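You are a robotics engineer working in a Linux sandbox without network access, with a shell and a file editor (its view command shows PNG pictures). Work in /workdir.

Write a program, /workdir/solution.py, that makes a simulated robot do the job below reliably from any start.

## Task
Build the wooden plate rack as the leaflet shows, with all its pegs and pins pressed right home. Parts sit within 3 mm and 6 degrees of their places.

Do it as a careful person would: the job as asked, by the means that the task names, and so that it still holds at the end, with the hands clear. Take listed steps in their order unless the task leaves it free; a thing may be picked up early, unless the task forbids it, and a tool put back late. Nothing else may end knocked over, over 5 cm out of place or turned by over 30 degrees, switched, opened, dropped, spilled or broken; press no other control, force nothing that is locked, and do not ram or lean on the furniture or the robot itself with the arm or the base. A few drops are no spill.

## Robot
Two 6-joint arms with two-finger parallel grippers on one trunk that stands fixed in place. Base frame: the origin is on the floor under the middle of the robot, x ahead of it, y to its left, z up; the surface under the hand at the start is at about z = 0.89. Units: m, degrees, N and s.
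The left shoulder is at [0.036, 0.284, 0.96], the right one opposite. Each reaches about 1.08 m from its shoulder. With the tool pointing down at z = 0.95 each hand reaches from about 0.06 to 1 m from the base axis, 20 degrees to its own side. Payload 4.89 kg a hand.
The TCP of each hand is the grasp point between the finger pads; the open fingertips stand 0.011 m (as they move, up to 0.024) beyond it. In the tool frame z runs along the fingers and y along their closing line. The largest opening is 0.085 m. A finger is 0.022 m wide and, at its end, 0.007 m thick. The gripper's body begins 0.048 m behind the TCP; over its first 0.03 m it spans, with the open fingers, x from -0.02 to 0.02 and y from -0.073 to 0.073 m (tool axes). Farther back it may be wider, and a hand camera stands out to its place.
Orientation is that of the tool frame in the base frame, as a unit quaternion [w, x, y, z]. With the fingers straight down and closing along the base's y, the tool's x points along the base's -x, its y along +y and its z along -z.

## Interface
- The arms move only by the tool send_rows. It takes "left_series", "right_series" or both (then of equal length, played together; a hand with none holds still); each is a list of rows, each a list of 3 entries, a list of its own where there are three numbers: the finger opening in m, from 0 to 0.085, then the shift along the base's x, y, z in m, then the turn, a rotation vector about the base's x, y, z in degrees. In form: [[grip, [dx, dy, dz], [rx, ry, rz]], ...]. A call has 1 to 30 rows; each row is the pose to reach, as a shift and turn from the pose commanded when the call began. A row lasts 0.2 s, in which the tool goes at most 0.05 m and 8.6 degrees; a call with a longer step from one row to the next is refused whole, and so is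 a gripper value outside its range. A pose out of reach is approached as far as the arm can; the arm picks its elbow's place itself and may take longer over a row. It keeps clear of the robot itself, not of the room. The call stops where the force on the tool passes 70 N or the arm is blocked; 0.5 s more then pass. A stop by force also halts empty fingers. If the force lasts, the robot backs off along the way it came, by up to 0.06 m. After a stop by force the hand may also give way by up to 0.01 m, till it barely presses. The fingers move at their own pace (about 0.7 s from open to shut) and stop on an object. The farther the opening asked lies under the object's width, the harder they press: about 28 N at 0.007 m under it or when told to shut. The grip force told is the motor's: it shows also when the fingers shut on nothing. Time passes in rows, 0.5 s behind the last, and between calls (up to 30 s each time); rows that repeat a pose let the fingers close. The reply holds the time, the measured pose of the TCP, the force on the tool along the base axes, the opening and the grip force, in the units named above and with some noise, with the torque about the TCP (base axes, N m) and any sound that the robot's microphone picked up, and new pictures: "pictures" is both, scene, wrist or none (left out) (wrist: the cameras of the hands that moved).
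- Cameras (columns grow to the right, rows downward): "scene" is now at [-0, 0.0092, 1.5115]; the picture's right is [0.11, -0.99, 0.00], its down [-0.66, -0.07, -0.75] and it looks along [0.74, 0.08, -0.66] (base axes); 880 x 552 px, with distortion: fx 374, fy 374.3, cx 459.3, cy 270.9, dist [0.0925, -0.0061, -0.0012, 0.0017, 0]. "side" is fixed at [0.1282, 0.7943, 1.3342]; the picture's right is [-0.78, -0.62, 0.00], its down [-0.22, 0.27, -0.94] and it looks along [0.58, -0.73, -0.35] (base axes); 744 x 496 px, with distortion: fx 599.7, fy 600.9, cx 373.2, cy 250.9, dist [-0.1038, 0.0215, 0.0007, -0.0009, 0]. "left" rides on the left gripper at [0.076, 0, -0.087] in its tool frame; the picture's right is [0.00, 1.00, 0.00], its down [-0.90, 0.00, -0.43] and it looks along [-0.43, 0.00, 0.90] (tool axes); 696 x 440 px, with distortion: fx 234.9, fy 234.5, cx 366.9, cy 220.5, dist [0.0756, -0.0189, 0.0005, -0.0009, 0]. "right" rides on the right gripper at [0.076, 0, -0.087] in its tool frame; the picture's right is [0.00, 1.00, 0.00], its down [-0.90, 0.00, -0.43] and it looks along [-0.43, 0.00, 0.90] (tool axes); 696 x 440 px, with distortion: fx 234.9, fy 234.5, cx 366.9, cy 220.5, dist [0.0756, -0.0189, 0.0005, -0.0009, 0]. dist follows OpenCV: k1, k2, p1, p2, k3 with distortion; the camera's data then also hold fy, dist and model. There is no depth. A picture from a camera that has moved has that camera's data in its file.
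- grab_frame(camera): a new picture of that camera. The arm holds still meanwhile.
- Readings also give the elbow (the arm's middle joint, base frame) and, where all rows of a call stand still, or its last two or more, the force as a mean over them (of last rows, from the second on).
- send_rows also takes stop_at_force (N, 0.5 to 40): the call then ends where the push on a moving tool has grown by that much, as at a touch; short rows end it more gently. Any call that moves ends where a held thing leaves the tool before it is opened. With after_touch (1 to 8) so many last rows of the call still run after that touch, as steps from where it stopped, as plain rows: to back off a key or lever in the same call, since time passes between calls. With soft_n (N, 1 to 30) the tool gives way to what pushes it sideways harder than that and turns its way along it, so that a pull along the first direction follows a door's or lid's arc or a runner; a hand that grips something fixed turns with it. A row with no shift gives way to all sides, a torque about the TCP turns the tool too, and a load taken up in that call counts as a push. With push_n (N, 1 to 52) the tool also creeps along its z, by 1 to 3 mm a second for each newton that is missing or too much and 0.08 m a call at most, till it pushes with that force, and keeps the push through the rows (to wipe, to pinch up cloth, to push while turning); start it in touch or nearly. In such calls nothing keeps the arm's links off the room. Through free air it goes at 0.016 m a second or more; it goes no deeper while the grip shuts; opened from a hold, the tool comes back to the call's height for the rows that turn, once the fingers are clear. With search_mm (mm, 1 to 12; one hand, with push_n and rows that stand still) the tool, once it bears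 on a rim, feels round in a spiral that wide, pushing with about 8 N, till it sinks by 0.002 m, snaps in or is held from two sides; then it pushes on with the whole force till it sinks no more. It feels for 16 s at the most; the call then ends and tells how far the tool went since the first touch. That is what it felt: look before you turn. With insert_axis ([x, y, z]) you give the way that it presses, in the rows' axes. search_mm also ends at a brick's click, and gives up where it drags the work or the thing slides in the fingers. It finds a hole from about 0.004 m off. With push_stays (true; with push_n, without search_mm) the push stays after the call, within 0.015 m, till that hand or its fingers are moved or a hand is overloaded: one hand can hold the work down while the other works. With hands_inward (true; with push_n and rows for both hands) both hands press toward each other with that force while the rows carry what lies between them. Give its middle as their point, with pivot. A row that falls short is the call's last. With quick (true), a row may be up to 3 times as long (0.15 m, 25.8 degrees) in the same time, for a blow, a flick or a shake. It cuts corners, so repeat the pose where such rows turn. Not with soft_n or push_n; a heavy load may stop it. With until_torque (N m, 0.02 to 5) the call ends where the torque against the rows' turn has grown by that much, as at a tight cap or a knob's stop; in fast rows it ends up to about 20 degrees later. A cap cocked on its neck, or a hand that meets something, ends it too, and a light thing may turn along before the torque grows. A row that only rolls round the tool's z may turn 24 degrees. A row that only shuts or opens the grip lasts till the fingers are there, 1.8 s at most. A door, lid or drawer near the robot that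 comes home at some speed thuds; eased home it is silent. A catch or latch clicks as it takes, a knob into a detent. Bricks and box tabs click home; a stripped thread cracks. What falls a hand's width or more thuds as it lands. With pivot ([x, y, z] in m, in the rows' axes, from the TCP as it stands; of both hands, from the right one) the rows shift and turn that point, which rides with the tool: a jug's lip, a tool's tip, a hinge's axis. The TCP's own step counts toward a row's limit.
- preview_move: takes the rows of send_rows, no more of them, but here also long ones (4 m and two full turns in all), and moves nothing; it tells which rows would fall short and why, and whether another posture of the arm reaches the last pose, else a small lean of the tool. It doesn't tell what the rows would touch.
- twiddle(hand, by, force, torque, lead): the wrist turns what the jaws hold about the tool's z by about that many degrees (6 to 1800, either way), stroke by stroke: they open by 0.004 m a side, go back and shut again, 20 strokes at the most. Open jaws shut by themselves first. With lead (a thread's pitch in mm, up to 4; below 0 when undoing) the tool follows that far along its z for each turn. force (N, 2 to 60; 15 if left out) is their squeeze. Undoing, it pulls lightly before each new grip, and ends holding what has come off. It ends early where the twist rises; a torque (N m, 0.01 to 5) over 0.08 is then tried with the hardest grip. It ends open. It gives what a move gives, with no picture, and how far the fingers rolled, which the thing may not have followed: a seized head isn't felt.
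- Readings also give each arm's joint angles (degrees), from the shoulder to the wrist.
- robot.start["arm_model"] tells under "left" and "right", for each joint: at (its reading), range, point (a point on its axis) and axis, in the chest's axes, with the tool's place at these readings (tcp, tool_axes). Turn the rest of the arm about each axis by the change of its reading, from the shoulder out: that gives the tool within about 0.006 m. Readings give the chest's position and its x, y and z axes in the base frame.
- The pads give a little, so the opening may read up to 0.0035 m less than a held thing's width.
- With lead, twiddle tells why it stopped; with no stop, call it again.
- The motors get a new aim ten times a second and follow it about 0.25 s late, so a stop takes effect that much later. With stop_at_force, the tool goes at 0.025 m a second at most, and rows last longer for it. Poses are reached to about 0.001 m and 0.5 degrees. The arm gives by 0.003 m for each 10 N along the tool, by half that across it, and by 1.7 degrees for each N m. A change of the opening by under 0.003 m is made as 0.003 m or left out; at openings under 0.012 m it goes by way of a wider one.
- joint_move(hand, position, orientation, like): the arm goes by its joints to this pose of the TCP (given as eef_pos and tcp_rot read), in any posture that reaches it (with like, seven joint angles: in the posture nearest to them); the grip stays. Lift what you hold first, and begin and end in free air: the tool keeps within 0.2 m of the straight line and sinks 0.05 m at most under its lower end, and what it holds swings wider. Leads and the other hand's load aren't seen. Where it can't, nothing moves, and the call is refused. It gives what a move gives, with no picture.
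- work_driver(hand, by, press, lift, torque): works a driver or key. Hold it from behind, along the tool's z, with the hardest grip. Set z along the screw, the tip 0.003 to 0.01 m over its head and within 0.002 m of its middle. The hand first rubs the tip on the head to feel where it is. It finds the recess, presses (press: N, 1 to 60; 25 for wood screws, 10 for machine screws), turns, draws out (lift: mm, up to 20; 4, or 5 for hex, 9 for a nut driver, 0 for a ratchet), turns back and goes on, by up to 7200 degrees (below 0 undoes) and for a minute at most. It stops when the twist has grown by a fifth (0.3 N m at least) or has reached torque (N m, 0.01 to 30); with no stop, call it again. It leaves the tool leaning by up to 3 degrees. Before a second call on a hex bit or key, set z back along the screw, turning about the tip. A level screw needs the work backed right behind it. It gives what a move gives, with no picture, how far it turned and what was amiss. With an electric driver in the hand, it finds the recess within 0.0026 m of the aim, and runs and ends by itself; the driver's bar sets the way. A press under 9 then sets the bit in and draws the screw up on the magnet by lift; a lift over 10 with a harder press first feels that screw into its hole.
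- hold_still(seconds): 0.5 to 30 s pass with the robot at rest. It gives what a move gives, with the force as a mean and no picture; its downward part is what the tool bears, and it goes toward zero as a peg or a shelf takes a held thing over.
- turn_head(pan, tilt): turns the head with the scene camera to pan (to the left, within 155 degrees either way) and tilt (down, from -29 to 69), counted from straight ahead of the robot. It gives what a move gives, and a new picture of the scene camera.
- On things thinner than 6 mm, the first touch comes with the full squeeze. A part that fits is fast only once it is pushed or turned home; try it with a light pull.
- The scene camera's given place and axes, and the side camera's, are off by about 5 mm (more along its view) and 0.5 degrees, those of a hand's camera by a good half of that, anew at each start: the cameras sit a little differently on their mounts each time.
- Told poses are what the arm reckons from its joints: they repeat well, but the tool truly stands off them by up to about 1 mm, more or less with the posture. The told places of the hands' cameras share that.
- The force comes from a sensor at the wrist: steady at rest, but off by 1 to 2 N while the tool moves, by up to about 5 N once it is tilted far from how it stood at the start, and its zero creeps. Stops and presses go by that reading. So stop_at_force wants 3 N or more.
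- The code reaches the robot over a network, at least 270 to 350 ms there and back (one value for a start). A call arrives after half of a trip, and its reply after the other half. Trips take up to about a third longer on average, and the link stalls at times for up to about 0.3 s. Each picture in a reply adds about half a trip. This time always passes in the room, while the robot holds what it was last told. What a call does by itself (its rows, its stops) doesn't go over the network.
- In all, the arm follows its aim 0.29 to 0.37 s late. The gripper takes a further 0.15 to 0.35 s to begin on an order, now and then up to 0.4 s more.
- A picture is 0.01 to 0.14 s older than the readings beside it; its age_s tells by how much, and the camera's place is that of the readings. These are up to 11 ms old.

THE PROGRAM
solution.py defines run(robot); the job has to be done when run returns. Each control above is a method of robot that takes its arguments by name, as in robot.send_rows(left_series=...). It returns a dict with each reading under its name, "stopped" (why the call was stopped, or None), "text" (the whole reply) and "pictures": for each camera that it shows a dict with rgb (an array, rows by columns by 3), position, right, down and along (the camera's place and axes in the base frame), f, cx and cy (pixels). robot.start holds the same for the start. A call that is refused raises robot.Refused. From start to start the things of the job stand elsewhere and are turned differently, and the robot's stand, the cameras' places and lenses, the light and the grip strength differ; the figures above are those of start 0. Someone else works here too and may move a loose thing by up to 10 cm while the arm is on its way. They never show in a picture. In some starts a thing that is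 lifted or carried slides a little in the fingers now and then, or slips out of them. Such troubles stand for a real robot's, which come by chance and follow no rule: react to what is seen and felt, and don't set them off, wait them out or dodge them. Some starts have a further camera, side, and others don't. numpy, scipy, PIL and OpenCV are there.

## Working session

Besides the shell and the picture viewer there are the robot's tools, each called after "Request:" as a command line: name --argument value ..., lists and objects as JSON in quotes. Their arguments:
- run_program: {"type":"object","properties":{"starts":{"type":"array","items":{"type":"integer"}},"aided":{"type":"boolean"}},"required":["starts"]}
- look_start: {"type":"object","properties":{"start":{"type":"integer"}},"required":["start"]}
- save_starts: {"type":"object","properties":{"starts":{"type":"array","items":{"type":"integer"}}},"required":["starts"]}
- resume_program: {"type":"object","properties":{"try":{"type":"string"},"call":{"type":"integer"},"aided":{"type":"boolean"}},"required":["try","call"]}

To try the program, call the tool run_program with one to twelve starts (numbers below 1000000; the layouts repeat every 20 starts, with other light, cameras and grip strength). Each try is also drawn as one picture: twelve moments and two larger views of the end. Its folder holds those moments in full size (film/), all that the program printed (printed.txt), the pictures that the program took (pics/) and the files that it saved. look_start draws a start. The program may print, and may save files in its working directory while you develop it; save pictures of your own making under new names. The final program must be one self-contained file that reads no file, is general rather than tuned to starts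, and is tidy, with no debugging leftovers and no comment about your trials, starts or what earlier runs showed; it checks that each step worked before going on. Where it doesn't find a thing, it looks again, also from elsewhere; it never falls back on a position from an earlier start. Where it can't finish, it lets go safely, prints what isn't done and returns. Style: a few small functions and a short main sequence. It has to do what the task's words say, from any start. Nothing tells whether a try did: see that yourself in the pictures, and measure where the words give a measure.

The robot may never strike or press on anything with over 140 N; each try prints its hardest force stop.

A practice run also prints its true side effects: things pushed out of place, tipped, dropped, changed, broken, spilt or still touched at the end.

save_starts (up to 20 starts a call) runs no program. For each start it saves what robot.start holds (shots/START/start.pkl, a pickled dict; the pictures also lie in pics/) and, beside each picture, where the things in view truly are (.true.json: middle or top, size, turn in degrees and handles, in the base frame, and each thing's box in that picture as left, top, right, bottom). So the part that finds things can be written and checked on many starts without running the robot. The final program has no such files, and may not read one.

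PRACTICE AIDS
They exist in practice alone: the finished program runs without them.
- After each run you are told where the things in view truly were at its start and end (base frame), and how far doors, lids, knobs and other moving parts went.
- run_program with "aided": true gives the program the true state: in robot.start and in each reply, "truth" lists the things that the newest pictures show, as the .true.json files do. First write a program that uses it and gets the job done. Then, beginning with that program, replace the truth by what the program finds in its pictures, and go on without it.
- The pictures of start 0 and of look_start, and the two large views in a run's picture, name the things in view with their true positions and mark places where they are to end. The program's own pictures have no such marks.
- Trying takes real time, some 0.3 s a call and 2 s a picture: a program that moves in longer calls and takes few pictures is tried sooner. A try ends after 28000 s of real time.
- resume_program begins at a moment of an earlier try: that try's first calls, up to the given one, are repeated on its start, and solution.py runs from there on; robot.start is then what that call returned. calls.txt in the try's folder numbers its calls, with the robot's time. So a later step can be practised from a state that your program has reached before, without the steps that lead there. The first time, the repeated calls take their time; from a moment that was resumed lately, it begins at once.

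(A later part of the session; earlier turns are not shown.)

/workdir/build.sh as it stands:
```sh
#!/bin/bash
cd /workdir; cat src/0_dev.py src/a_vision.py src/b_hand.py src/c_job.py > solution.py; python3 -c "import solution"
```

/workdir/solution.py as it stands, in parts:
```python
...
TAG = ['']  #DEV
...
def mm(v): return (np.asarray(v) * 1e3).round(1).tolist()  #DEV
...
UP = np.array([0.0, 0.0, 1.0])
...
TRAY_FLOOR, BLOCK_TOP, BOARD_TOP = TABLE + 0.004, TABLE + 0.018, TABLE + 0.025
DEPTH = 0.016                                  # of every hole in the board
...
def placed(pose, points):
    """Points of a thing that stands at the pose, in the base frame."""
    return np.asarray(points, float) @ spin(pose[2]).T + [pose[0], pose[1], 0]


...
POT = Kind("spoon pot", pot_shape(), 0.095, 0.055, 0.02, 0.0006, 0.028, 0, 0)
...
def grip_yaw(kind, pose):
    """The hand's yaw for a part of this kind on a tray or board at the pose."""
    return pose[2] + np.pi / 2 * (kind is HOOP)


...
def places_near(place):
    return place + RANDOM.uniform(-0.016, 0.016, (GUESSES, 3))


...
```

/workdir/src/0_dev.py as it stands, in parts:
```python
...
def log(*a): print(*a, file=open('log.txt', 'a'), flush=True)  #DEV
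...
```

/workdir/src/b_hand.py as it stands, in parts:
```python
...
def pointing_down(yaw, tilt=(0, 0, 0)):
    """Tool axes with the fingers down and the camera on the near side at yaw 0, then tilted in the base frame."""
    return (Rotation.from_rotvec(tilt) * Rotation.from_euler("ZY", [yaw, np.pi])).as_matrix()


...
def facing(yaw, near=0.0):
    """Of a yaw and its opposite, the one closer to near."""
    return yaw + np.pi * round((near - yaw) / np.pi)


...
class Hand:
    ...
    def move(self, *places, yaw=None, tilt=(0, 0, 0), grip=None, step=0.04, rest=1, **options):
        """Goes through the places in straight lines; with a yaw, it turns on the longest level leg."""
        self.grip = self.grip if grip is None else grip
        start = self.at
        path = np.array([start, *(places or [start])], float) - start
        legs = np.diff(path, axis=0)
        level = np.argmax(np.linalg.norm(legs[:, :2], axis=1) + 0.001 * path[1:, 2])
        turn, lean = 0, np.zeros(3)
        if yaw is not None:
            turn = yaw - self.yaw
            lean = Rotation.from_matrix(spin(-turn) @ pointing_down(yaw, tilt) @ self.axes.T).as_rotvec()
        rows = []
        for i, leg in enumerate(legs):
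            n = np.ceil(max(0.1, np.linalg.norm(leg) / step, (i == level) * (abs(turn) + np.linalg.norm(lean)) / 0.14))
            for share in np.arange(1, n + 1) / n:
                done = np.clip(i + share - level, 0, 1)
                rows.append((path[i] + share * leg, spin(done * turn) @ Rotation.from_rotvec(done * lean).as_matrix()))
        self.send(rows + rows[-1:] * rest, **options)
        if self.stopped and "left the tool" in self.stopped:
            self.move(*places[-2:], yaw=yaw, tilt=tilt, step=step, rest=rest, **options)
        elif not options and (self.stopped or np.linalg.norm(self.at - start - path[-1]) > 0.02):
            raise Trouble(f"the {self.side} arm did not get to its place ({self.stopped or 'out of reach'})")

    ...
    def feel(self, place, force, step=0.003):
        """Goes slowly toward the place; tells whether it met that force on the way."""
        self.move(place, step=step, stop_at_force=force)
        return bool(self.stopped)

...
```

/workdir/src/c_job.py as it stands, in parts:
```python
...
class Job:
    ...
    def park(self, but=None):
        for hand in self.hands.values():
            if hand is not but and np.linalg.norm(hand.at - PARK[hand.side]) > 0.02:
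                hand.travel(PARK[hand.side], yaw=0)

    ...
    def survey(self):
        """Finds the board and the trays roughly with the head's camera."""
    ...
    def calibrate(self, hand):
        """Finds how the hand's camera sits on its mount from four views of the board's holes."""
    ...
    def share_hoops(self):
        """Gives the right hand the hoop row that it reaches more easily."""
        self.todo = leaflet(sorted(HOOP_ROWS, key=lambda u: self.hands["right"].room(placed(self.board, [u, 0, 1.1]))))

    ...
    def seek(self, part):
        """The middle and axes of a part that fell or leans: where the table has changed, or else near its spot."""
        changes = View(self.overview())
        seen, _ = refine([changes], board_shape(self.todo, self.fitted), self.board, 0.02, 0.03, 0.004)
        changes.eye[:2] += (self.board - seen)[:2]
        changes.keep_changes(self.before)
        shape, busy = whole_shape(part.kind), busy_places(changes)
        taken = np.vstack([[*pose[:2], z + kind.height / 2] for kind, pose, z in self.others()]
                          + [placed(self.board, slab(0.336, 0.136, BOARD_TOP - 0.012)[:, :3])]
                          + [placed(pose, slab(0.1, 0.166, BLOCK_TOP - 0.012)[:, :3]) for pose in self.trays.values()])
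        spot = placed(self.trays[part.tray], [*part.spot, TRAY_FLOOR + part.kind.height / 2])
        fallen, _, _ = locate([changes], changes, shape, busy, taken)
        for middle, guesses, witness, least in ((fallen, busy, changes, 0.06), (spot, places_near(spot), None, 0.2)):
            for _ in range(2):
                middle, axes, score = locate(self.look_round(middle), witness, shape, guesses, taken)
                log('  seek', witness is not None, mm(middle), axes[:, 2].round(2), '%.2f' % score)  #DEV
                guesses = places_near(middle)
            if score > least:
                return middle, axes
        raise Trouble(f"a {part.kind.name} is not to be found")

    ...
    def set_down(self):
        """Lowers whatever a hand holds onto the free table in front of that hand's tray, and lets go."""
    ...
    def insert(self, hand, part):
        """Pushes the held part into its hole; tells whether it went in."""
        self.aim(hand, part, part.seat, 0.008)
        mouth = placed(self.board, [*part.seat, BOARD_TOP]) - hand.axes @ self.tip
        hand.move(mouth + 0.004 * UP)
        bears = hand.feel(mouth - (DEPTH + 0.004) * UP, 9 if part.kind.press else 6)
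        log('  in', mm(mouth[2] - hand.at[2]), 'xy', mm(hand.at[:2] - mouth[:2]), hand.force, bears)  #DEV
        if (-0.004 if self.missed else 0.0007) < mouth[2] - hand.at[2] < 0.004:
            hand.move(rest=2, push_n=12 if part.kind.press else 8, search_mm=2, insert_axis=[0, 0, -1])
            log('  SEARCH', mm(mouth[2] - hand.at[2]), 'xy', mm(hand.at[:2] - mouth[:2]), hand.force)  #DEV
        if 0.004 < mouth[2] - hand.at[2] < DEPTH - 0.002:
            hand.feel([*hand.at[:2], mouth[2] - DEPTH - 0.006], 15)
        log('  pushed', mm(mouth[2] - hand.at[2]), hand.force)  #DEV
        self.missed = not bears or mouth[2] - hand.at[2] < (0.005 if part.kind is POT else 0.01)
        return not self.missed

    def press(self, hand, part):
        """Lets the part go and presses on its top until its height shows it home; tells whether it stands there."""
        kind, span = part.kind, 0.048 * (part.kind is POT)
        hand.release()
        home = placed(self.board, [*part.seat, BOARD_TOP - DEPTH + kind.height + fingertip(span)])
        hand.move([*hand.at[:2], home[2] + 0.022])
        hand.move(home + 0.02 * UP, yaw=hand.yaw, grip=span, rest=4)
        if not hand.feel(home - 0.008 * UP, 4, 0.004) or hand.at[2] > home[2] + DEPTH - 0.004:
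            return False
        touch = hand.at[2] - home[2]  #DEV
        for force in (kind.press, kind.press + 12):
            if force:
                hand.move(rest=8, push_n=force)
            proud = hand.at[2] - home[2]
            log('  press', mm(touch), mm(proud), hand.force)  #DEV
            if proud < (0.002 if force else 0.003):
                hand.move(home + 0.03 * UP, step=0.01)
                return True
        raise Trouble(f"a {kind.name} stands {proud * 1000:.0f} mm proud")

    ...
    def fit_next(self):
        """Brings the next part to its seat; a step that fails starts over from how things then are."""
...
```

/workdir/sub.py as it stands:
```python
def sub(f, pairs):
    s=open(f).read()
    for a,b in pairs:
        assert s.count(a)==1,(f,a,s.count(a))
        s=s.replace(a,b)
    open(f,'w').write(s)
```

```bash
cd /workdir && grep -n "DROP 10\|DROP 11" -A75 runs/024_start11/log.txt | cut -c1-260
```

```text
188:DROP 10 spoon pot 0.51 1390.8
189-   note right  ['heard: thud'] [468.4, 160.2, 1106.8] 0.0851 1396.0
190-  board [0.4, -0.0] 0.14 0.36 0.49 
191-  RETRY
192-spoon pot tray [-23.8, 72.8] -0.1 0.45 part [0, 0] 0.18 slack [0.6, 1.0, 0.0]
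193-spoon pot tray [-23.5, 74.3] 0.1 0.45 part [0, 0] 0.19 slack [0.9, 1.2, 0.0]
194-  TRUE [605.0, -23.0, 932.0] 69
195-  seek True [605.0, -22.2, 931.8] [-0.1   0.93  0.34] 0.26
196-  seek True [605.5, -22.3, 931.8] [-0.09  0.93  0.35] 0.26
197-  grip left 0.5 [609.2, -49.9, 939.5] yaw 96 tilt 20 gap 17.2 cost 0.38
198-  took 0.6 0.056 [0.1, 0.4, 0.1]
199-  pass [-23.8, 0.5, 7.2] 0.056 [0.9, 0.1, -0.1] 0.056
200-  board [0.3, 1.9] 0.64 0.13 0.30 
201-  tip [-2.4, -0.3, 75.0] 0.31 0.31 far [0.0, 0.0] hole [-0.2, -0.3] 0.40
202-  touch True 0.3 [0.6, -0.7, 0.0]
203-  tip [-2.3, -0.3, 74.7] 0.30 0.30 far [0.0, 0.0] hole [-0.2, 0.2] 0.38
204-  in -7.1 xy [0.7, -0.2] [2.4, -0.8, 0.0] True
205-  pushed -7.1 [2.4, -0.8, 0.0]
206-  RETRY
207-  board [-0.3, -0.4] -0.13 0.14 0.30 
208-  tip [-1.2, -0.5, 74.7] 0.28 0.28 far [0.0, 0.0] hole [0.1, 0.1] 0.36
209-  touch True -0.2 [0.9, -0.3, -0.4]
210-  tip [-1.3, -0.5, 74.9] 0.29 0.29 far [0.0, 0.0] hole [-0.1, -0.3] 0.38
211-  in -6.5 xy [0.2, -0.3] [0.7, -0.7, -0.3] True
212-  pushed -6.5 [0.7, -0.7, -0.3]
213-  RETRY
214-  board [-0.4, -1.6] -0.72 0.14 0.30 
215-  tip [-0.7, -0.3, 74.9] 0.26 0.26 far [0.0, 0.0] hole [-0.3, 0.1] 0.37
216-  touch True -0.4 [0.0, -0.8, -0.4]
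217-  tip [-0.8, -0.4, 75.3] 0.26 0.26 far [0.0, 0.0] hole [0.1, 0.1] 0.37
218-  in -5.9 xy [0.1, 0.7] [1.1, -0.9, 0.0] True
219-  pushed -5.9 [1.1, -0.9, 0.0]
220-  RETRY
221-  board [0.3, 2.3] 0.95 0.15 0.31 
222-  tip [-0.5, -0.3, 75.3] 0.26 0.26 far [0.0, 0.0] hole [-0.0, -0.3] 0.36
223-  touch True -0.1 [0.7, -0.6, -0.5]
224-  tip [-0.5, -0.4, 75.4] 0.25 0.25 far [0.0, 0.0] hole [0.0, 0.1] 0.37
225-  in -5.5 xy [0.3, 0.2] [0.5, -0.6, -0.8] True
226-  pushed -5.5 [0.5, -0.6, -0.8]
227-  RETRY
228-  board [-0.1, -0.3] -0.25 0.14 0.30 
229-  tip [-0.3, -0.3, 75.4] 0.25 0.25 far [0.0, 0.0] hole [-0.9, 0.2] 0.37
230-  touch True -0.2 [0.9, -0.8, 0.0]
231-  tip [-0.4, -0.3, 75.6] 0.25 0.25 far [0.0, 0.0] hole [0.4, -0.1] 0.36
232-  in -4.8 xy [0.4, 0.3] [1.0, -1.0, 0.6] True
233-  pushed -4.8 [1.0, -1.0, 0.6]
234-  RETRY
235-  board [0.2, 1.8] 0.78 0.14 0.30 
236-  tip [-0.3, -0.3, 75.6] 0.25 0.25 far [0.0, 0.0] hole [-0.1, -0.2] 0.38
237-  touch True 0.0 [1.4, -0.5, 0.1]
238-  tip [-0.8, -0.4, 75.6] 0.24 0.24 far [0.0, 0.0] hole [0.0, -0.3] 0.37
239-  in -4.7 xy [-0.3, -0.0] [1.2, -0.3, -0.2] True
240-  pushed -4.7 [1.2, -0.3, -0.2]
241-  RETRY
242-TROUBLE 12 a spoon pot does not get into its hole
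243-  set down [476.6, -198.0, 966.0]
244-green-tipped pin tray [-0.4, -0.8] -0.1 0.57 part [0, 0] 0.42 slack [0.7, 0.8, 0.0]
245-  hover [0.1, 0.1] 0.45 green-tipped pin
246:DROP 10 green-tipped pin 0.30 1711.4
247-   note right  ['heard: thud'] [467.6, 160.3, 1119.5] 0.0476 1715.7
248-  board [-1.2, -2.6] -1.3 0.29 0.47 MOVED
249-  RETRY
250-green-tipped pin tray [-0.3, 0.0] 0.1 0.53 part [0, 0] 0.07 slack [0.8, 1.2, 0.0]
251-green-tipped pin tray [0.2, -0.0] -0.1 0.54 part [0, 0] 0.05 slack [0.8, 0.9, 0.0]
252-  TRUE [684.0, -39.0, 898.0] 88
253-  seek True [684.2, -38.0, 897.7] [-0.81  0.58  0.04] 0.36
254-  seek True [684.0, -38.0, 898.3] [-0.81  0.58  0.04] 0.35
255-  grip left 0.5 [707.9, -54.1, 918.1] yaw 144 tilt 3 gap 3.3 cost 0.17
256-  took 5.5 0.0115 [-0.4, 1.3, 0.5]
257-  pass [-27.6, -0.2, 17.3] 0.0171 [0.5, -0.7, 0.3] 0.0115
258-  board [-0.1, -0.2] 0.02 0.22 0.40 
259-  tip [-1.9, -0.6, 88.0] 0.19 0.19 far [0.0, 0.0] hole [0.3, 0.2] 0.33
260-  touch True 1.1 [0.8, -0.7, -0.3]
261-  tip [-2.1, -0.2, 86.9] 0.19 0.19 far [0.0, 0.0] hole [0.3, 1.1] 0.25
262-  in 11.4 xy [0.4, 0.4] [0.7, 0.1, -1.6] True
263-   note right  ['heard: snap'] [502.1, 171.9, 987.1] 0.0171 1860.5
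264-  pushed 14.8 [0.3, -0.8, -6.9]
265-  press 0.8 -0.8 [0.7, -1.1, 30.7]
266-RECOVERED 13
267-green-tipped pin tray [-0.1, 0.2] -0.1 0.59 part [0, 0] 0.43 slack [0.5, 1.2, 0.0]
268-  hover [0.1, -0.2] 0.46 green-tipped pin
269-  board [0.0, -0.1] -0.06 0.19 0.34 
270-  tip [0.1, 0.4, 87.3] 0.20 0.20 far [0.0, 0.0] hole [-0.1, 0.4] 0.74
271-  touch True -0.0 [0.1, -0.9, -0.3]
272-  tip [0.2, 0.3, 87.3] 0.22 0.22 far [0.0, 0.0] hole [-0.2, -0.0] 0.74
273-  in 11.4 xy [0.1, 0.1] [0.6, 0.0, -1.1] True
274-   note right  ['heard: snap'] [456.1, 182.9, 986.1] 0.0175 1921.3
275-  pushed 16.2 [0.0, -1.4, 9.5]
276-  press -0.3 -0.9 [-0.5, -0.2, 32.3]
277-END []
```

```bash
cd /workdir && sed -n 120,190p runs/024_start11/log.txt | cut -c1-260; ls runs/024_start11 runs/024_start11/film; cat runs/024_start11/printed.txt | tail
```

```text
   note right  ['heard: snap'] [589.8, 49.3, 955.0] 0.0119 844.8
  pushed 16.1 [-1.5, -2.2, 10.3]
  press -0.3 -1.0 [-0.5, -1.1, 31.6]
short peg tray [0.4, -0.1] -0.1 0.39 part [0, 0] 0.55 slack [0.7, 0.6, 0.0]
  hover [-0.5, 0.3] 0.60 short peg
DROP 7 short peg 0.48 878.8
   note right  ['heard: thud'] [571.5, 126.1, 1088.2] 0.0423 883.0
  board [-0.1, -0.2] 0.08 0.35 0.48 
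  RETRY
short peg tray [-0.1, -0.2] 0.0 0.36 part [0, 0] 0.16 slack [0.8, 1.0, 0.0]
short peg tray [-0.1, 0.0] 0.0 0.36 part [0, 0] 0.16 slack [0.7, 0.8, 0.0]
  TRUE [577.0, -34.0, 896.0] 90
  seek True [576.8, -33.8, 896.1] [ 0.29 -0.96 -0.01] 0.47
  seek True [577.1, -33.9, 896.3] [ 0.29 -0.96 -0.01] 0.47
  grip left 0.5 [572.0, -9.6, 917.6] yaw -73 tilt 6 gap 2.5 cost 0.09
  took 6.9 0.0119 [0.6, 0.9, -0.1]
  pass [-24.8, 0.5, 19.0] 0.0119 [0.8, 0.1, 0.1] 0.0115
  board [0.0, 0.2] 0.04 0.32 0.46 
  tip [-1.9, 0.2, 56.0] 0.42 0.42 far [0.0, 0.0] hole [0.4, -0.1] 0.73
  touch True 0.3 [0.6, -0.9, -0.5]
  tip [-1.7, 0.2, 55.7] 0.41 0.41 far [0.0, 0.0] hole [-0.2, 0.2] 0.72
  in 11.9 xy [0.4, 0.0] [1.2, -0.6, -1.0] True
   note right  ['heard: snap'] [574.9, 146.2, 954.8] 0.0119 1017.4
  pushed 15.9 [-1.2, -2.4, 10.0]
  press -0.0 -1.4 [0.2, -0.8, 31.6]
RECOVERED 8
short peg tray [0.1, 0.3] -0.1 0.49 part [0, 0] 0.49 slack [0.8, 0.6, 0.0]
  hover [-0.9, 0.3] 0.53 short peg
  board [0.3, -0.3] -0.12 0.32 0.43 
  tip [-0.8, 0.2, 55.7] 0.41 0.41 far [0.0, 0.0] hole [-0.1, -0.2] 0.74
  touch True -0.2 [0.7, -0.9, 0.0]
  tip [-0.8, 0.2, 55.9] 0.42 0.42 far [0.0, 0.0] hole [0.1, -0.0] 0.74
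  in 12.2 xy [0.2, 0.2] [0.4, -0.7, -1.5] True
   note right  ['heard: snap'] [553.1, 58.0, 954.6] 0.0119 1077.3
  pushed 16.3 [-0.4, -1.8, 9.6]
  press -0.4 -1.4 [-0.4, -1.2, 33.0]
hoop tray [0.1, -0.7] -0.1 0.53 part [0, 0] 0.10 slack [-1.5, 0.5, 0.0]
hoop tray [0.2, -0.3] -0.1 0.52 part [0, 0] 0.11 slack [-0.9, -0.0, 0.0]
  TRUE [385.0, 103.0, 907.0] 90
  seek True [513.0, 412.4, 932.6] [ 0.15  0.98 -0.12] 0.03
  seek True [529.0, 417.9, 940.0] [0.02 1.   0.  ] 0.02
  seek False [751.8, 447.4, 959.1] [-0.14  0.41  0.9 ] 0.11
  seek False [753.5, 431.8, 960.1] [-0.09 -0.43  0.9 ] 0.10
TROUBLE 10 a hoop is not to be found
hoop tray [-0.3, 0.1] -0.1 0.52 part [0, 0] 0.35 slack [0.9, 0.4, 0.0]
  hover [0.3, 0.1] 0.33 hoop
DROP 9 hoop 0.44 1208.3
   note right  ['heard: thud'] [511.7, 115.9, 1142.5] 0.0381 1212.5
  board [-0.4, -0.1] 0.0 0.43 0.52 
  RETRY
hoop tray [0.0, 0.1] -0.1 0.46 part [0, 0] 0.09 slack [0.9, 0.8, 0.0]
hoop tray [0.3, -0.1] 0.0 0.46 part [0, 0] 0.07 slack [1.4, 1.5, 0.0]
  TRUE [603.0, -61.0, 903.0] 98
  seek True [602.8, -60.7, 903.6] [-0.19  0.97 -0.13] 0.28
  seek True [607.5, -59.9, 904.2] [-0.18  0.97 -0.13] 0.29
  grip left 0.5 [651.0, -53.9, 928.1] yaw 101 tilt 8 gap 11.0 cost 0.17
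  took 0.6 0.0077 [0.5, 0.8, -0.7]
  pass [-5.4, 44.5, 11.2] 0.0077 [0.6, -1.6, 0.2] 0.0077
  board [0.3, 0.0] -0.04 0.40 0.47 
  tip [-2.0, -2.2, 110.5] 0.31 0.31 far [0.0, 0.0] hole [0.4, 0.1] 0.48
  touch True 2.6 [0.6, -0.9, -0.5]
  tip [-1.6, -2.1, 107.9] 0.31 0.31 far [0.0, 0.0] hole [-0.0, 0.2] 0.43
  in 15.7 xy [0.7, 0.2] [0.7, -0.9, -0.2] True
  pushed 15.7 [0.7, -0.9, -0.2]
  press -1.0 -1.0 [0.3, -0.8, 0.0]
RECOVERED 11
spoon pot tray [0.4, 2.2] 0.3 0.45 part [0, 0] 0.49 slack [0.7, 1.1, 0.0]
  hover [-1.1, -2.1] 0.45 spoon pot
DROP 10 spoon pot 0.51 1390.8
   note right  ['heard: thud'] [468.4, 160.2, 1106.8] 0.0851 1396.0
  board [0.4, -0.0] 0.14 0.36 0.49 
runs/024_start11:
calls.txt
film
film.png
log.txt
pics
printed.txt
rec.pkl
solution.py

runs/024_start11/film:
00_0s.png
01_80s.png
02_175s.png
03_287s.png
04_477s.png
05_700s.png
06_896s.png
07_1111s.png
08_1376s.png
09_1566s.png
10_1730s.png
11_1940s.png
```

View /workdir/runs/024_start11/film.png

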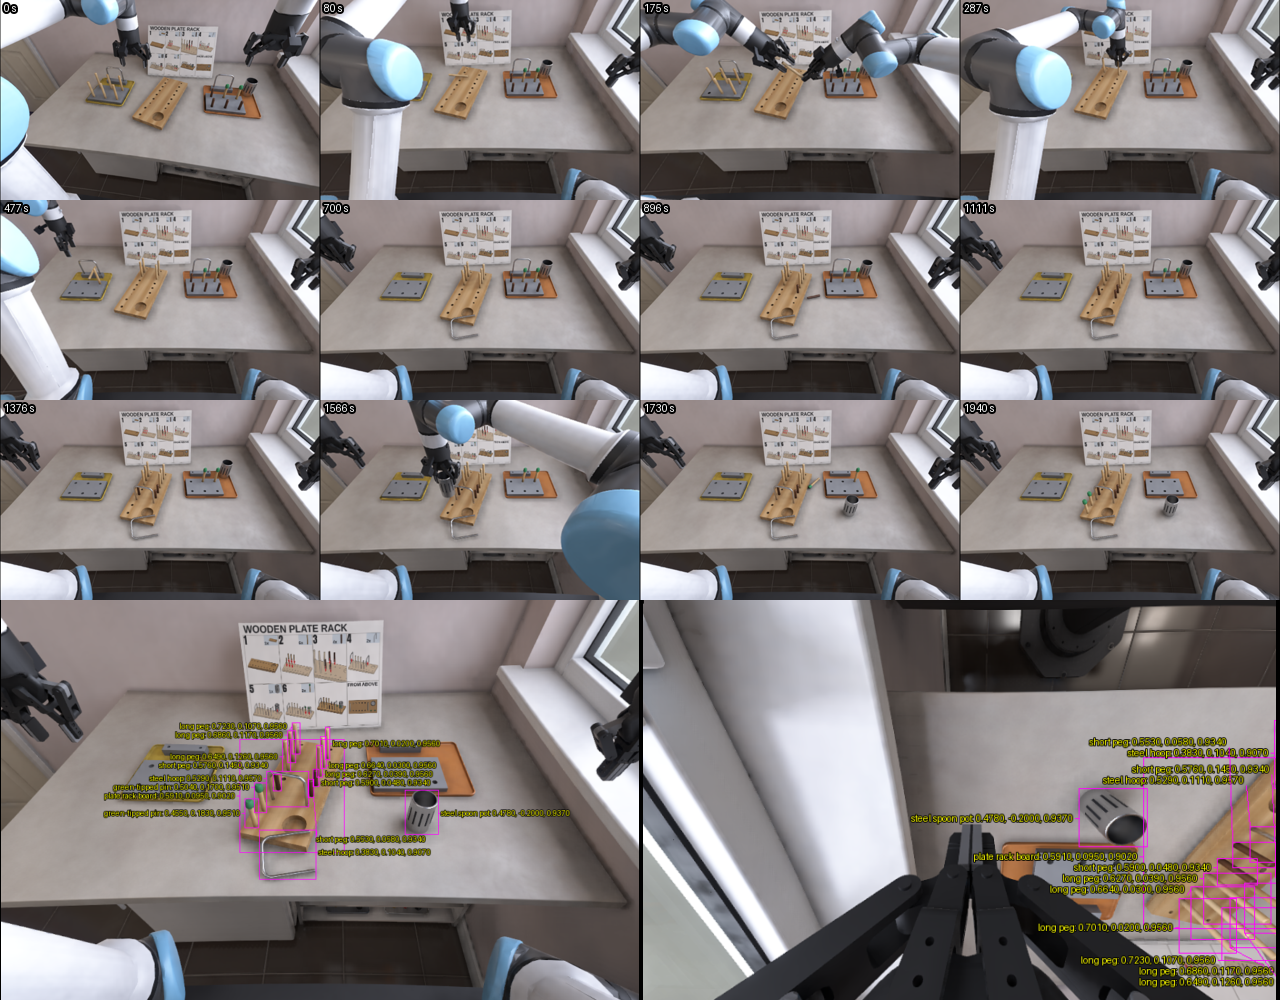

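```bash
cd /workdir && sed -n 1,120p runs/024_start11/log.txt | cut -c1-200 | grep -v "^  tip\|^  touch\|^  press\|^  pushed\|^  hover"
```

```text
survey [0.57 0.35 0.47]
calib [15, 16, 16, 16] [3.3, -1.7, -3.1] [ 0.16 -0.03  0.02] [625.6, 127.2] 163.66 [0.06 0.16]
calib [15, 16, 16, 16] [-0.3, 1.6, -0.3] [ 0.25 -0.08  0.17] [624.0, 127.2] 164.06 [0.06 0.16]
long peg tray [-1.6, 5.7] 0.5 0.38 part [0, 0] 0.50 slack [-1.4, 0.5, 0.0]
DROP 0 long peg 0.67 75.8
   note left  ['heard: thud'] [750.9, 117.0, 1132.5] 0.0423 80.1
  board [0.1, -0.2] 0.0 0.41 0.41 
  RETRY
long peg tray [-0.0, -0.1] -0.1 0.32 part [0, 0] 0.08 slack [-1.5, 0.6, 0.0]
long peg tray [-0.1, 0.1] 0.1 0.31 part [0, 0] 0.09 slack [-1.5, 0.7, 0.0]
  TRUE [721.0, 166.0, 921.0] 90
  seek True [719.5, 166.1, 920.6] [-0.14 -0.99 -0.  ] 0.30
  seek True [719.5, 165.9, 920.8] [-0.14 -0.99  0.  ] 0.30
  grip right 0.5 [710.1, 116.3, 941.9] yaw 82 tilt 6 gap 1.9 cost 0.15
  took 7.4 0.0115 [-0.1, -0.8, -0.6]
  pass [-50.1, -0.2, 19.7] 0.0115 [0.3, 1.2, 1.1] 0.0115
  board [-0.1, -0.1] 0.0 0.44 0.44 
  in 1.7 xy [-0.3, -0.3] [0.2, 1.0, 0.3] True
  SEARCH 12.1 xy [-0.2, -0.8] [-0.4, 1.7, 0.5]
   note left  ['heard: snap'] [758.0, 134.8, 997.7] 0.0115 214.2
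RECOVERED 0
long peg tray [-0.1, 0.1] -0.2 0.38 part [0, 0] 0.49 slack [-1.2, 0.8, 0.0]
  board [-0.1, 0.0] 0.0 0.41 0.42 
  in 1.7 xy [0.5, -0.2] [-0.9, 1.1, 0.9] True
   note left stopped in row 3 (left hand): it sank and bears again, or is held from two sides; the commanded pose is now the measured one ['the left tool went since the first touch: [-0.0001, -0.0011,
  SEARCH 15.1 xy [-0.1, -1.4] [-0.3, 1.0, -0.5]
long peg tray [-0.5, 0.0] 0.0 0.38 part [0, 0] 0.48 slack [-1.4, 1.0, 0.0]
  board [-0.0, -0.1] -0.06 0.42 0.44 
  in 11.8 xy [0.1, 0.2] [0.1, 0.8, 0.3] True
   note left  ['heard: snap'] [719.3, 146.8, 999.4] 0.0119 345.1
long peg tray [1.0, -0.2] 0.1 0.50 part [0, 0] 0.48 slack [-1.5, 0.4, 0.0]
  board [-0.0, -0.1] 0.09 0.39 0.43 
  in 12.3 xy [0.4, -0.2] [0.3, 0.6, -1.8] True
   note left  ['heard: snap'] [695.7, 60.0, 1000.3] 0.0119 403.7
long peg tray [-0.4, -0.0] 0.1 0.52 part [0, 0] 0.46 slack [-1.5, 0.7, 0.0]
DROP 4 long peg 0.20 436.5
   note left  ['heard: thud'] [677.6, 137.4, 1133.2] 0.0423 440.2
  board [0.5, 0.2] 0.14 0.38 0.44 
  RETRY
long peg tray [0.0, 0.2] 0.0 0.46 part [0, 0] 0.11 slack [-1.4, 0.6, 0.0]
long peg tray [0.1, -0.2] 0.0 0.47 part [0, 0] 0.12 slack [-1.2, 0.5, 0.0]
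  TRUE [741.0, 433.0, 922.0] 90
  seek True [739.9, 433.5, 921.7] [ 1. -0.  0.] 0.33
  seek True [739.1, 433.4, 921.8] [-1.  0. -0.] 0.33
  grip left 0.5 [695.6, 435.3, 942.8] yaw -0 tilt 5 gap 4.0 cost 0.34
  took 0.9 0.0115 [1.0, 0.5, 0.9]
  pass [-43.4, 0.0, 10.7] 0.0119 [0.5, 0.9, -0.2] 0.0115
  board [-0.1, 0.5] -0.1 0.33 0.42 
  board [0.2, -0.5] -0.05 0.44 0.52 
  board [0.1, 0.7] 0.0 0.33 0.42 
drag left [-35.0, -40.0, 0.0] w 0.0171
  board [-0.9, 4.8] 1.69 0.42 0.52 MOVED
  board [1.6, 0.4] -0.39 0.42 0.49 
  in 11.5 xy [-0.1, -0.2] [0.6, -0.2, -1.3] True
   note right  ['heard: snap'] [648.3, 127.8, 999.3] 0.0119 617.6
RECOVERED 4
long peg tray [-0.3, 0.1] -0.1 0.47 part [0, 0] 0.44 slack [-1.4, 0.9, 0.0]
  board [-1.7, -0.6] 0.47 0.37 0.43 
  in 1.1 xy [0.3, -0.5] [0.1, 0.6, 0.5] True
  SEARCH 11.9 xy [-0.1, -0.4] [0.0, 0.8, 1.3]
   note left  ['heard: snap'] [626.3, 38.1, 999.8] 0.0119 680.1
short peg tray [2.3, 0.5] 0.1 0.41 part [0, 0] 0.52 slack [1.2, 0.8, 0.0]
DROP 6 short peg 0.39 714.0
   note right  ['heard: thud'] [605.8, 116.4, 1088.6] 0.0423 717.6
  board [1.9, 0.0] -0.47 0.34 0.42 
  RETRY
   note right  ['heard: thud'] [608.1, -133.4, 1080.0] 0.0605 722.0
short peg tray [-0.4, 0.2] 0.0 0.38 part [0, 0] 0.17 slack [0.7, 1.1, 0.0]
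short peg tray [-0.1, 0.2] 0.0 0.38 part [0, 0] 0.17 slack [0.6, 0.9, 0.0]
  TRUE [576.0, 229.0, 6.0] 90
  seek True [752.0, -346.0, 930.2] [0.5  0.29 0.82] 0.02
  seek True [753.8, -352.8, 896.7] [ 1.   -0.04  0.09] 0.02
  seek False [599.2, -140.9, 939.0] [-0.27 -0.23  0.93] 0.11
  seek False [589.8, -156.7, 944.6] [-0.02  0.02  1.  ] 0.09
TROUBLE 6 a short peg is not to be found
short peg tray [0.3, -0.0] 0.0 0.42 part [0, 0] 0.52 slack [0.8, 1.0, 0.0]
  board [0.2, 0.4] 0.04 0.32 0.42 
  in 11.7 xy [0.1, 0.1] [1.2, -0.2, -2.3] True
   note right  ['heard: snap'] [589.8, 49.3, 955.0] 0.0119 844.8
```

```bash
cd /workdir && python3 - <<'E'
import glob,re,numpy as np,collections
d=collections.defaultdict(list)
for f in glob.glob('runs/*/log.txt'):
    for l in open(f):
        m=re.match(r'  hover \[(.*?), (.*?)\] ([\d.-]+) (.*)',l)
        if m: d[m[4].strip()].append((np.hypot(float(m[1]),float(m[2])),float(m[3]),f))
for k,v in d.items():
    a=np.array([x[0] for x in v]); print(k,len(a),np.percentile(a,[50,90,99,100]).round(2), [(round(x[0],1),x[1],x[2][5:-8]) for x in sorted(v)[-5:]])
E
python3 - <<'E'
import glob,re,numpy as np,collections
v=[]
for f in sorted(glob.glob('/workdir/runs/*/log.txt')):
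    kind=None
    for l in open(f):
        m=re.match(r'(.*) tray \[',l)
        if m: kind=m[1]
        m=re.match(r'  pushed ([\d.-]+)',l)
        if m and float(m[1])<13: v.append((f[14:-8],kind,float(m[1])))
print(v)
E
```

```text
long peg 158 [0.73 1.2  3.85 3.92] [(np.float64(2.2), 0.4, '017_start3'), (np.float64(2.7), 0.22, '018_start12'), (np.float64(3.8), 0.23, '022_start2'), (np.float64(3.9), 0.25, '022_start11'), (np.float64(3.9), 0.26, '022_start11')]
short peg 112 [0.45 1.83 4.91 4.92] [(np.float64(4.9), 0.11, '018_start0'), (np.float64(4.9), 0.1, '022_start8'), (np.float64(4.9), 0.09, '018_start0'), (np.float64(4.9), 0.11, '022_start12'), (np.float64(4.9), 0.11, '018_start0')]
hoop 49 [1.35 3.12 3.89 4.21] [(np.float64(3.1), 0.35, '024_start1'), (np.float64(3.2), 0.34, '022_start15'), (np.float64(3.5), 0.38, '024_start6'), (np.float64(3.6), 0.33, '018_start11'), (np.float64(4.2), 0.36, '019_start64')]
spoon pot 26 [1.63 2.82 4.35 4.41] [(np.float64(2.2), 0.47, '022_start8'), (np.float64(2.4), 0.45, '024_start11'), (np.float64(3.3), 0.12, '017_start7'), (np.float64(4.2), 0.02, '019_start62'), (np.float64(4.4), 0.03, '019_start61')]
green-tipped pin 38 [0.32 0.62 3.3  4.81] [(np.float64(0.6), 0.46, '019_start60'), (np.float64(0.6), 0.45, '022_start12'), (np.float64(0.7), 0.44, '018_start11'), (np.float64(0.7), 0.48, '019_start63'), (np.float64(4.8), 0.26, '024_start1')]
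[('008_start14', None, 12.8), ('010_start15', 'spoon pot', 0.7), ('010_start4', 'green-tipped pin', 2.0), ('010_start4', 'green-tipped pin', 3.2), ('010_start4', 'green-tipped pin', 2.5), ('010_start4', 'green-tipped pin', 6.8), ('010_start4', 'green-tipped pin', 6.8), ('010_start8', 'green-tipped pin', 3.2), ('010_start8', 'green-tipped pin', 3.3), ('010_start8', 'green-tipped pin', 6.2), ('010_start8', 'green-tipped pin', 1.0), ('010_start8', 'green-tipped pin', 3.4), ('011_start28', 'long peg', 1.0), ('012_start40', 'long peg', 0.8), ('013_start50', 'hoop', 2.5), ('013_start50', 'hoop', 3.2), ('013_start50', 'hoop', 5.6), ('014_start15', 'hoop', 0.5), ('014_start9', 'long peg', 12.3), ('016_start4', 'long peg', 0.2), ('016_start4', 'long peg', 11.7), ('017_start3', 'long peg', -0.0), ('017_start7', 'long peg', 0.2), ('018_start0', 'hoop', 2.9), ('018_start0', 'hoop', 3.3), ('018_start0', 'hoop', 2.8), ('018_start15', 'spoon pot', 6.9), ('018_start15', 'spoon pot', 8.4), ('018_start15', 'spoon pot', 8.2), ('018_start15', 'spoon pot', 7.6), ('018_start15', 'spoon pot', 7.8), ('018_start15', 'spoon pot', 7.9), ('018_start15', 'spoon pot', 7.9), ('018_start15', 'spoon pot', 8.3), ('022_start2', 'long peg', 11.3), ('022_start8', 'spoon pot', 7.2), ('024_start1', 'green-tipped pin', 6.8), ('024_start1', 'green-tipped pin', 11.0), ('024_start11', 'spoon pot', -7.1), ('024_start11', 'spoon pot', -6.5), ('024_start11', 'spoon pot', -5.9), ('024_start11', 'spoon pot', -5.5), ('024_start11', 'spoon pot', -4.8), ('024_start11', 'spoon pot', -4.7), ('024_start2', 'spoon pot', 10.3), ('024_start6', 'short peg', 9.9), ('024_start6', 'short peg', 9.8)]
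```

```bash
cd /workdir && mkdir -p old/src_v8 && cp src/*.py old/src_v8/ && python3 - <<'E'
from sub import sub
sub('src/c_job.py', [
("""        self.missed = not bears or mouth[2] - hand.at[2] < (0.005 if part.kind is POT else 0.01)
""","""        self.missed = not bears or mouth[2] - hand.at[2] < 0.005
"""),
("""        if not hand.feel(home - 0.008 * UP, 4, 0.004) or hand.at[2] > home[2] + DEPTH - 0.004:
            return False
        touch = hand.at[2] - home[2]  #DEV
        for force in (kind.press, kind.press + 12):
            if force:
                hand.move(rest=8, push_n=force)
            proud = hand.at[2] - home[2]
            log('  press', mm(touch), mm(proud), hand.force)  #DEV
            if proud < (0.002 if force else 0.003):
                hand.move(home + 0.03 * UP, step=0.01)
                return True
""","""        for force in kind.press + np.array([0, 12, 12, 12, 12]):
            if not hand.feel(home - 0.008 * UP, 4, 0.004) or hand.at[2] > home[2] + DEPTH - 0.003:
                return False
            touch = hand.at[2] - home[2]  #DEV
            if force:
                hand.move(rest=8, push_n=float(force))
            proud = hand.at[2] - home[2]
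            log('  press', mm(touch), mm(proud), hand.force)  #DEV
            hand.move(home + (0.03 + max(0, proud)) * UP, step=0.01)
            if proud < (0.002 if force else 0.003):
                return True
"""),
("(spot, places_near(spot), None, 0.2)", "(spot, places_near(spot), None, 0.13)"),
])
sub('src/b_hand.py', [
("np.linalg.norm(self.at - start - path[-1]) > 0.02", "np.linalg.norm((self.at - start - path[-1])[:2]) > 0.02"),
])
E
cat > src/x_tilt.py <<'E'


class TiltJob(Job):
    extra = 0.0
    def aim(self, hand, part, place, height):
        yaw = facing(grip_yaw(part.kind, self.board), hand.yaw)
        tilt = (self.extra - np.arctan2(self.tip[0], self.tip[2]) * (abs(self.tip[0]) > 0.003)) * pointing_down(yaw)[:, 1]
        goal = placed(self.board, [*place, BOARD_TOP + height]) - pointing_down(yaw, tilt) @ self.tip
        hand.move([*goal[:2], hand.at[2]], yaw=yaw, tilt=tilt, step=0.006)
        hand.move([*goal[:2], min(hand.at[2], goal[2] + 0.03)], rest=0)
        return not hand.feel(goal, 5, 0.005)


def run(robot):
    job = TiltJob(robot)
    rng = np.random.default_rng(int(abs(robot.start['left_eef_pos'][0]) * 1e4))
    job.survey(); job.calibrate(job.hands["right"]); job.calibrate(job.hands["left"]); job.share_hoops()
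    for i in range(15):
        job.extra = np.radians(rng.uniform(2.5, 6) * rng.choice([-1, 1])) * (job.todo[0].kind.press > 0)
        log('TILT', i, np.degrees(job.extra).round(1))
        try:
            job.fit_next()
        except Trouble as t:
            log('TROUBLE', i, t); job.set_down(); job.todo.pop(0)
    log('END', TAG[1:]); job.park()
E
./build.sh && cat src/x_tilt.py >> solution.py && python3 -c "import solution"
```

```text
(no output)
```

Request:
run_program --starts '[1,6]'

```text
start 1: the program ran to its end; ended at 943 s after 489 calls; force stops 0; side effects: none; picture: runs/025_start1/film.png
truly, at the start (base frame, m): plate rack board middle [0.505, 0.096, 0.902], turned -16.0 degrees; steel hoop middle [0.63, 0.409, 0.952], turned -11.0 degrees; steel hoop middle [0.66, -0.195, 0.951], turned 0.0 degrees; steel spoon pot middle [0.648, -0.33, 0.941], turned -90.0 degrees; long peg middle [0.494, 0.504, 0.951], turned -101.0 degrees; long peg middle [0.481, 0.439, 0.951], turned -101.0 degrees; long peg middle [0.468, 0.374, 0.951], turned -101.0 degrees; long peg middle [0.57, 0.489, 0.951], turned -101.0 degrees; long peg middle [0.557, 0.424, 0.951], turned -101.0 degrees; long peg middle [0.544, 0.359, 0.951], turned -101.0 degrees; short peg middle [0.508, -0.134, 0.929], turned -90.0 degrees; short peg middle [0.508, -0.2, 0.929], turned -90.0 degrees; short peg middle [0.508, -0.266, 0.929], turned -90.0 degrees; short peg middle [0.585, -0.134, 0.929], turned -90.0 degrees; green-tipped pin middle [0.585, -0.2, 0.946], turned -90.0 degrees; green-tipped pin middle [0.585, -0.266, 0.946], turned -90.0 degrees
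truly, at the end (base frame, m): plate rack board middle [0.505, 0.096, 0.902], turned -16.0 degrees; steel hoop middle [0.566, 0.077, 0.957], turned -16.0 degrees; steel hoop middle [0.349, 0.14, 0.957], turned -16.0 degrees; steel spoon pot middle [0.636, 0.093, 0.946], turned -106.0 degrees; long peg middle [0.372, 0.087, 0.956], turned -107.0 degrees; long peg middle [0.397, 0.174, 0.956], turned -107.0 degrees; long peg middle [0.408, 0.077, 0.956], turned -107.0 degrees; long peg middle [0.433, 0.163, 0.956], turned -106.0 degrees; long peg middle [0.445, 0.066, 0.956], turned -106.0 degrees; long peg middle [0.47, 0.152, 0.956], turned -107.0 degrees; short peg middle [0.482, 0.055, 0.934], turned -106.0 degrees; short peg middle [0.507, 0.142, 0.934], turned -106.0 degrees; short peg middle [0.518, 0.045, 0.934], turned -106.0 degrees; short peg middle [0.543, 0.131, 0.934], turned -107.0 degrees; green-tipped pin middle [0.588, 0.017, 0.951], turned -106.0 degrees; green-tipped pin middle [0.638, 0.002, 0.951], turned -107.0 degrees

start 6: the program ran to its end; ended at 1031 s after 493 calls; force stops 0; side effects: none; picture: runs/025_start6/film.png
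truly, at the start (base frame, m): plate rack board middle [0.615, 0.158, 0.902], turned 8.0 degrees; steel hoop middle [0.698, 0.394, 0.952], turned 0.0 degrees; steel hoop middle [0.71, -0.245, 0.951], turned 0.0 degrees; steel spoon pot middle [0.698, -0.38, 0.941], turned -90.0 degrees; long peg middle [0.547, 0.461, 0.951], turned -90.0 degrees; long peg middle [0.546, 0.395, 0.951], turned -90.0 degrees; long peg middle [0.546, 0.329, 0.951], turned -90.0 degrees; long peg middle [0.624, 0.46, 0.951], turned -90.0 degrees; long peg middle [0.623, 0.394, 0.951], turned -90.0 degrees; long peg middle [0.623, 0.328, 0.951], turned -90.0 degrees; short peg middle [0.558, -0.184, 0.929], turned -90.0 degrees; short peg middle [0.558, -0.25, 0.929], turned -90.0 degrees; short peg middle [0.558, -0.316, 0.929], turned -90.0 degrees; short peg middle [0.635, -0.184, 0.929], turned -90.0 degrees; green-tipped pin middle [0.635, -0.25, 0.946], turned -90.0 degrees; green-tipped pin middle [0.635, -0.316, 0.946], turned -90.0 degrees
truly, at the end (base frame, m): plate rack board middle [0.537, 0.072, 0.902], turned 8.0 degrees; steel hoop middle [0.6, 0.081, 0.957], turned -172.0 degrees; steel hoop middle [0.376, 0.049, 0.957], turned -172.0 degrees; steel spoon pot middle [0.658, 0.124, 0.946], turned -82.0 degrees; long peg middle [0.419, 0.01, 0.956], turned -113.0 degrees; long peg middle [0.407, 0.099, 0.956], turned -82.0 degrees; long peg middle [0.457, 0.015, 0.956], turned -82.0 degrees; long peg middle [0.444, 0.104, 0.956], turned -82.0 degrees; long peg middle [0.495, 0.021, 0.956], turned -99.0 degrees; long peg middle [0.482, 0.11, 0.956], turned -82.0 degrees; short peg middle [0.532, 0.026, 0.934], turned -82.0 degrees; short peg middle [0.519, 0.115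, 0.934], turned -30.0 degrees; short peg middle [0.57, 0.031, 0.934], turned -82.0 degrees; short peg middle [0.557, 0.12, 0.934], turned -82.0 degrees; green-tipped pin middle [0.645, 0.035, 0.951], turned -82.0 degrees; green-tipped pin middle [0.697, 0.042, 0.951], turned -82.0 degrees
```

```bash
cd /workdir && for s in 1 6; do grep "TILT\|  in \|SEARCH\|pushed\|press\|RETRY\|TROUBLE\|seek" runs/025_start$s/log.txt | grep -v note | cut -c1-60 | awk '/^TILT/{printf "\n"} {printf "%s | ", $0}' | sed 's/ xy [^|]*//g; s/\[[^]]*\]//g; s/  */ /g'; echo; done
```

```text
TILT 0 4.3 | in 8.9| pushed 9.9 | press 7.5 3.9 | press 3.6 0.1 | 
TILT 1 5.0 | in 6.2| pushed 8.4 | press 8.6 3.1 | press 2.7 0.0 | 
TILT 2 5.2 | in 8.4| pushed 9.1 | press 8.0 2.1 | press 0.7 0.2 | 
TILT 3 -3.0 | in 10.5| pushed 13.8 | press 3.4 0.3 | 
TILT 4 -2.9 | in 9.8| pushed 11.2 | press 6.0 0.3 | 
TILT 5 -3.2 | in 9.8| pushed 10.3 | press 6.5 0.3 | 
TILT 6 3.2 | in 10.1| pushed 10.8 | press 6.0 -0.4 | 
TILT 7 5.6 | in 6.7| pushed 8.7 | press 7.8 -0.5 | 
TILT 8 -4.0 | in 9.9| pushed 10.4 | press 5.8 -0.5 | 
TILT 9 4.6 | in 10.0| pushed 10.0 | press 6.6 -0.4 | 
TILT 10 -0.0 | in 15.8| pushed 15.8 | press -0.2 -0.2 | 
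TILT 11 -0.0 | in 16.3| pushed 16.3 | press -0.5 -0.5 | 
TILT 12 0.0 | in 16.3| pushed 16.3 | press 0.6 0.6 | 
TILT 13 -3.9 | in 10.2| pushed 10.7 | press 6.6 -0.2 | 
TILT 14 4.9 | in 6.9| pushed 8.8 | press 7.6 -0.0 | 

TILT 0 -5.0 | in 1.8| SEARCH 10.9| pushed 11.5 | press 5.7 -0.4 | 
TILT 1 4.7 | in 8.9| pushed 10.1 | press 6.8 -0.4 | 
TILT 2 4.6 | in 8.4| pushed 9.4 | press 7.0 -0.3 | 
TILT 3 5.5 | in 6.5| pushed 8.8 | press 7.4 -0.4 | 
TILT 4 2.7 | in 9.8| pushed 10.1 | press 6.6 -0.4 | 
TILT 5 -5.8 | in 7.9| pushed 9.1 | press 6.8 -0.5 | 
TILT 6 -2.7 | in 9.8| pushed 12.6 | press 3.8 -1.0 | 
TILT 7 -4.5 | in 8.1| pushed 9.8 | press 6.6 -0.9 | 
TILT 8 6.0 | in 6.9| pushed 9.0 | press 7.0 -0.9 | 
TILT 9 -2.9 | in 9.9| pushed 11.8 | press 4.2 -0.9 | 
TILT 10 -0.0 | in 16.0| pushed 16.0 | press -0.7 -0.7 | 
TILT 11 0.0 | in 16.4| pushed 16.4 | press -1.0 -1.0 | 
TILT 12 0.0 | in 2.2| SEARCH 16.1| pushed 16.1 | press 0.1 0.1 | 
TILT 13 -5.0 | in 8.9| pushed 10.1 | press 6.8 -0.7 | 
TILT 14 3.5 | in 10.0| pushed 10.3 | press 6.4 -0.5 | 
```

```bash
cd /workdir && sed -n 18,50p runs/025_start1/calls.txt | cut -c1-260; cat runs/025_start1/printed.txt; ls runs/025_start1/pics | head -5; cat st.py; awk 'length>120 && !/#DEV/ {print FILENAME": "FNR": "length}' src/a_vision.py src/b_hand.py src/c_job.py
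```

```text
18 50.4 s grab_frame
19 54.3 s send_rows
20 54.6 s grab_frame
21 60.9 s send_rows
22 62.2 s turn_head
23 64.9 s send_rows
24 65.2 s grab_frame
25 67.3 s send_rows
26 67.7 s grab_frame
27 70.9 s send_rows
28 72.9 s send_rows
29 74.6 s send_rows
30 79.0 s send_rows
31 79.3 s grab_frame
32 81.5 s send_rows
33 83.0 s send_rows
34 85.6 s send_rows
35 85.9 s grab_frame
36 88.6 s send_rows
37 89.9 s send_rows
38 90.3 s grab_frame
39 92.5 s send_rows
40 93.7 s send_rows
41 95.0 s send_rows
42 96.4 s send_rows
43 98.7 s send_rows
44 100.7 s send_rows
45 102.0 s send_rows
46 104.0 s send_rows
47 105.5 s send_rows
48 107.5 s send_rows
49 109.4 s send_rows
50 112.2 s send_rows
000_left.json
000_left.png
000_right.json
000_right.png
000_scene.json
import sys,re,glob,numpy as np
for f in sorted(sum([glob.glob(f'runs/{a}*/log.txt') for a in sys.argv[1:]],[])):
    L=open(f).read().split('\n'); out=[]
    def nums(l): return [float(x) for x in re.findall(r'-?\d+\.?\d*',l)]
    g=lambda k:[nums(l) for l in L if l.startswith(k)]
    tip=np.array([n[:10] for n in g('  tip')]); pr=np.array([n[:2] for n in g('  press')]); to=np.array([n[0] for n in g('  touch')])
    bd=np.array([n[:5] for n in g('  board')])
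    tr=np.array([nums(l)[:7] for l in L if ' tray ' in l and 'part' in l])
    print(f[5:-8],'sv',[n for n in g('survey')],'cal',[n[-1] for n in g('calib')][1::2],'srch',len(g('  SEARCH')),'retry',len(g('  RETRY')),'moved',sum('MOVED' in l for l in L),'drag',len(g('drag')),'snap',sum('snap' in l for l in L),'thud',sum('thud' in l for l in L),
      '\n    tip|x|<%.1f |y|<%.1f sc>%.2f far+%.2f hole<%.1f >%.2f'%(abs(tip[:,0]).max(),abs(tip[:,1]).max(),tip[:,3].min(),(tip[:,4]-tip[:,3]).max(),abs(tip[:,7:9]).max(),tip[:,9].min()),'touch %.1f..%.1f'%(to.min(),to.max()),'proud %.1f..%.1f'%(pr[:,1].min(),pr[:,1].max()),'board>%.2f %.2f'%(bd[:,3].min(),bd[:,4].min()),'tray>%.2f part>%.2f'%(tr[:,3].min(),tr[:,6].min()))
src/a_vision.py: 82: 128
src/a_vision.py: 179: 130
src/a_vision.py: 259: 129
src/b_hand.py: 35: 129
src/b_hand.py: 36: 121
src/b_hand.py: 113: 122
src/c_job.py: 28: 121
src/c_job.py: 310: 121
```

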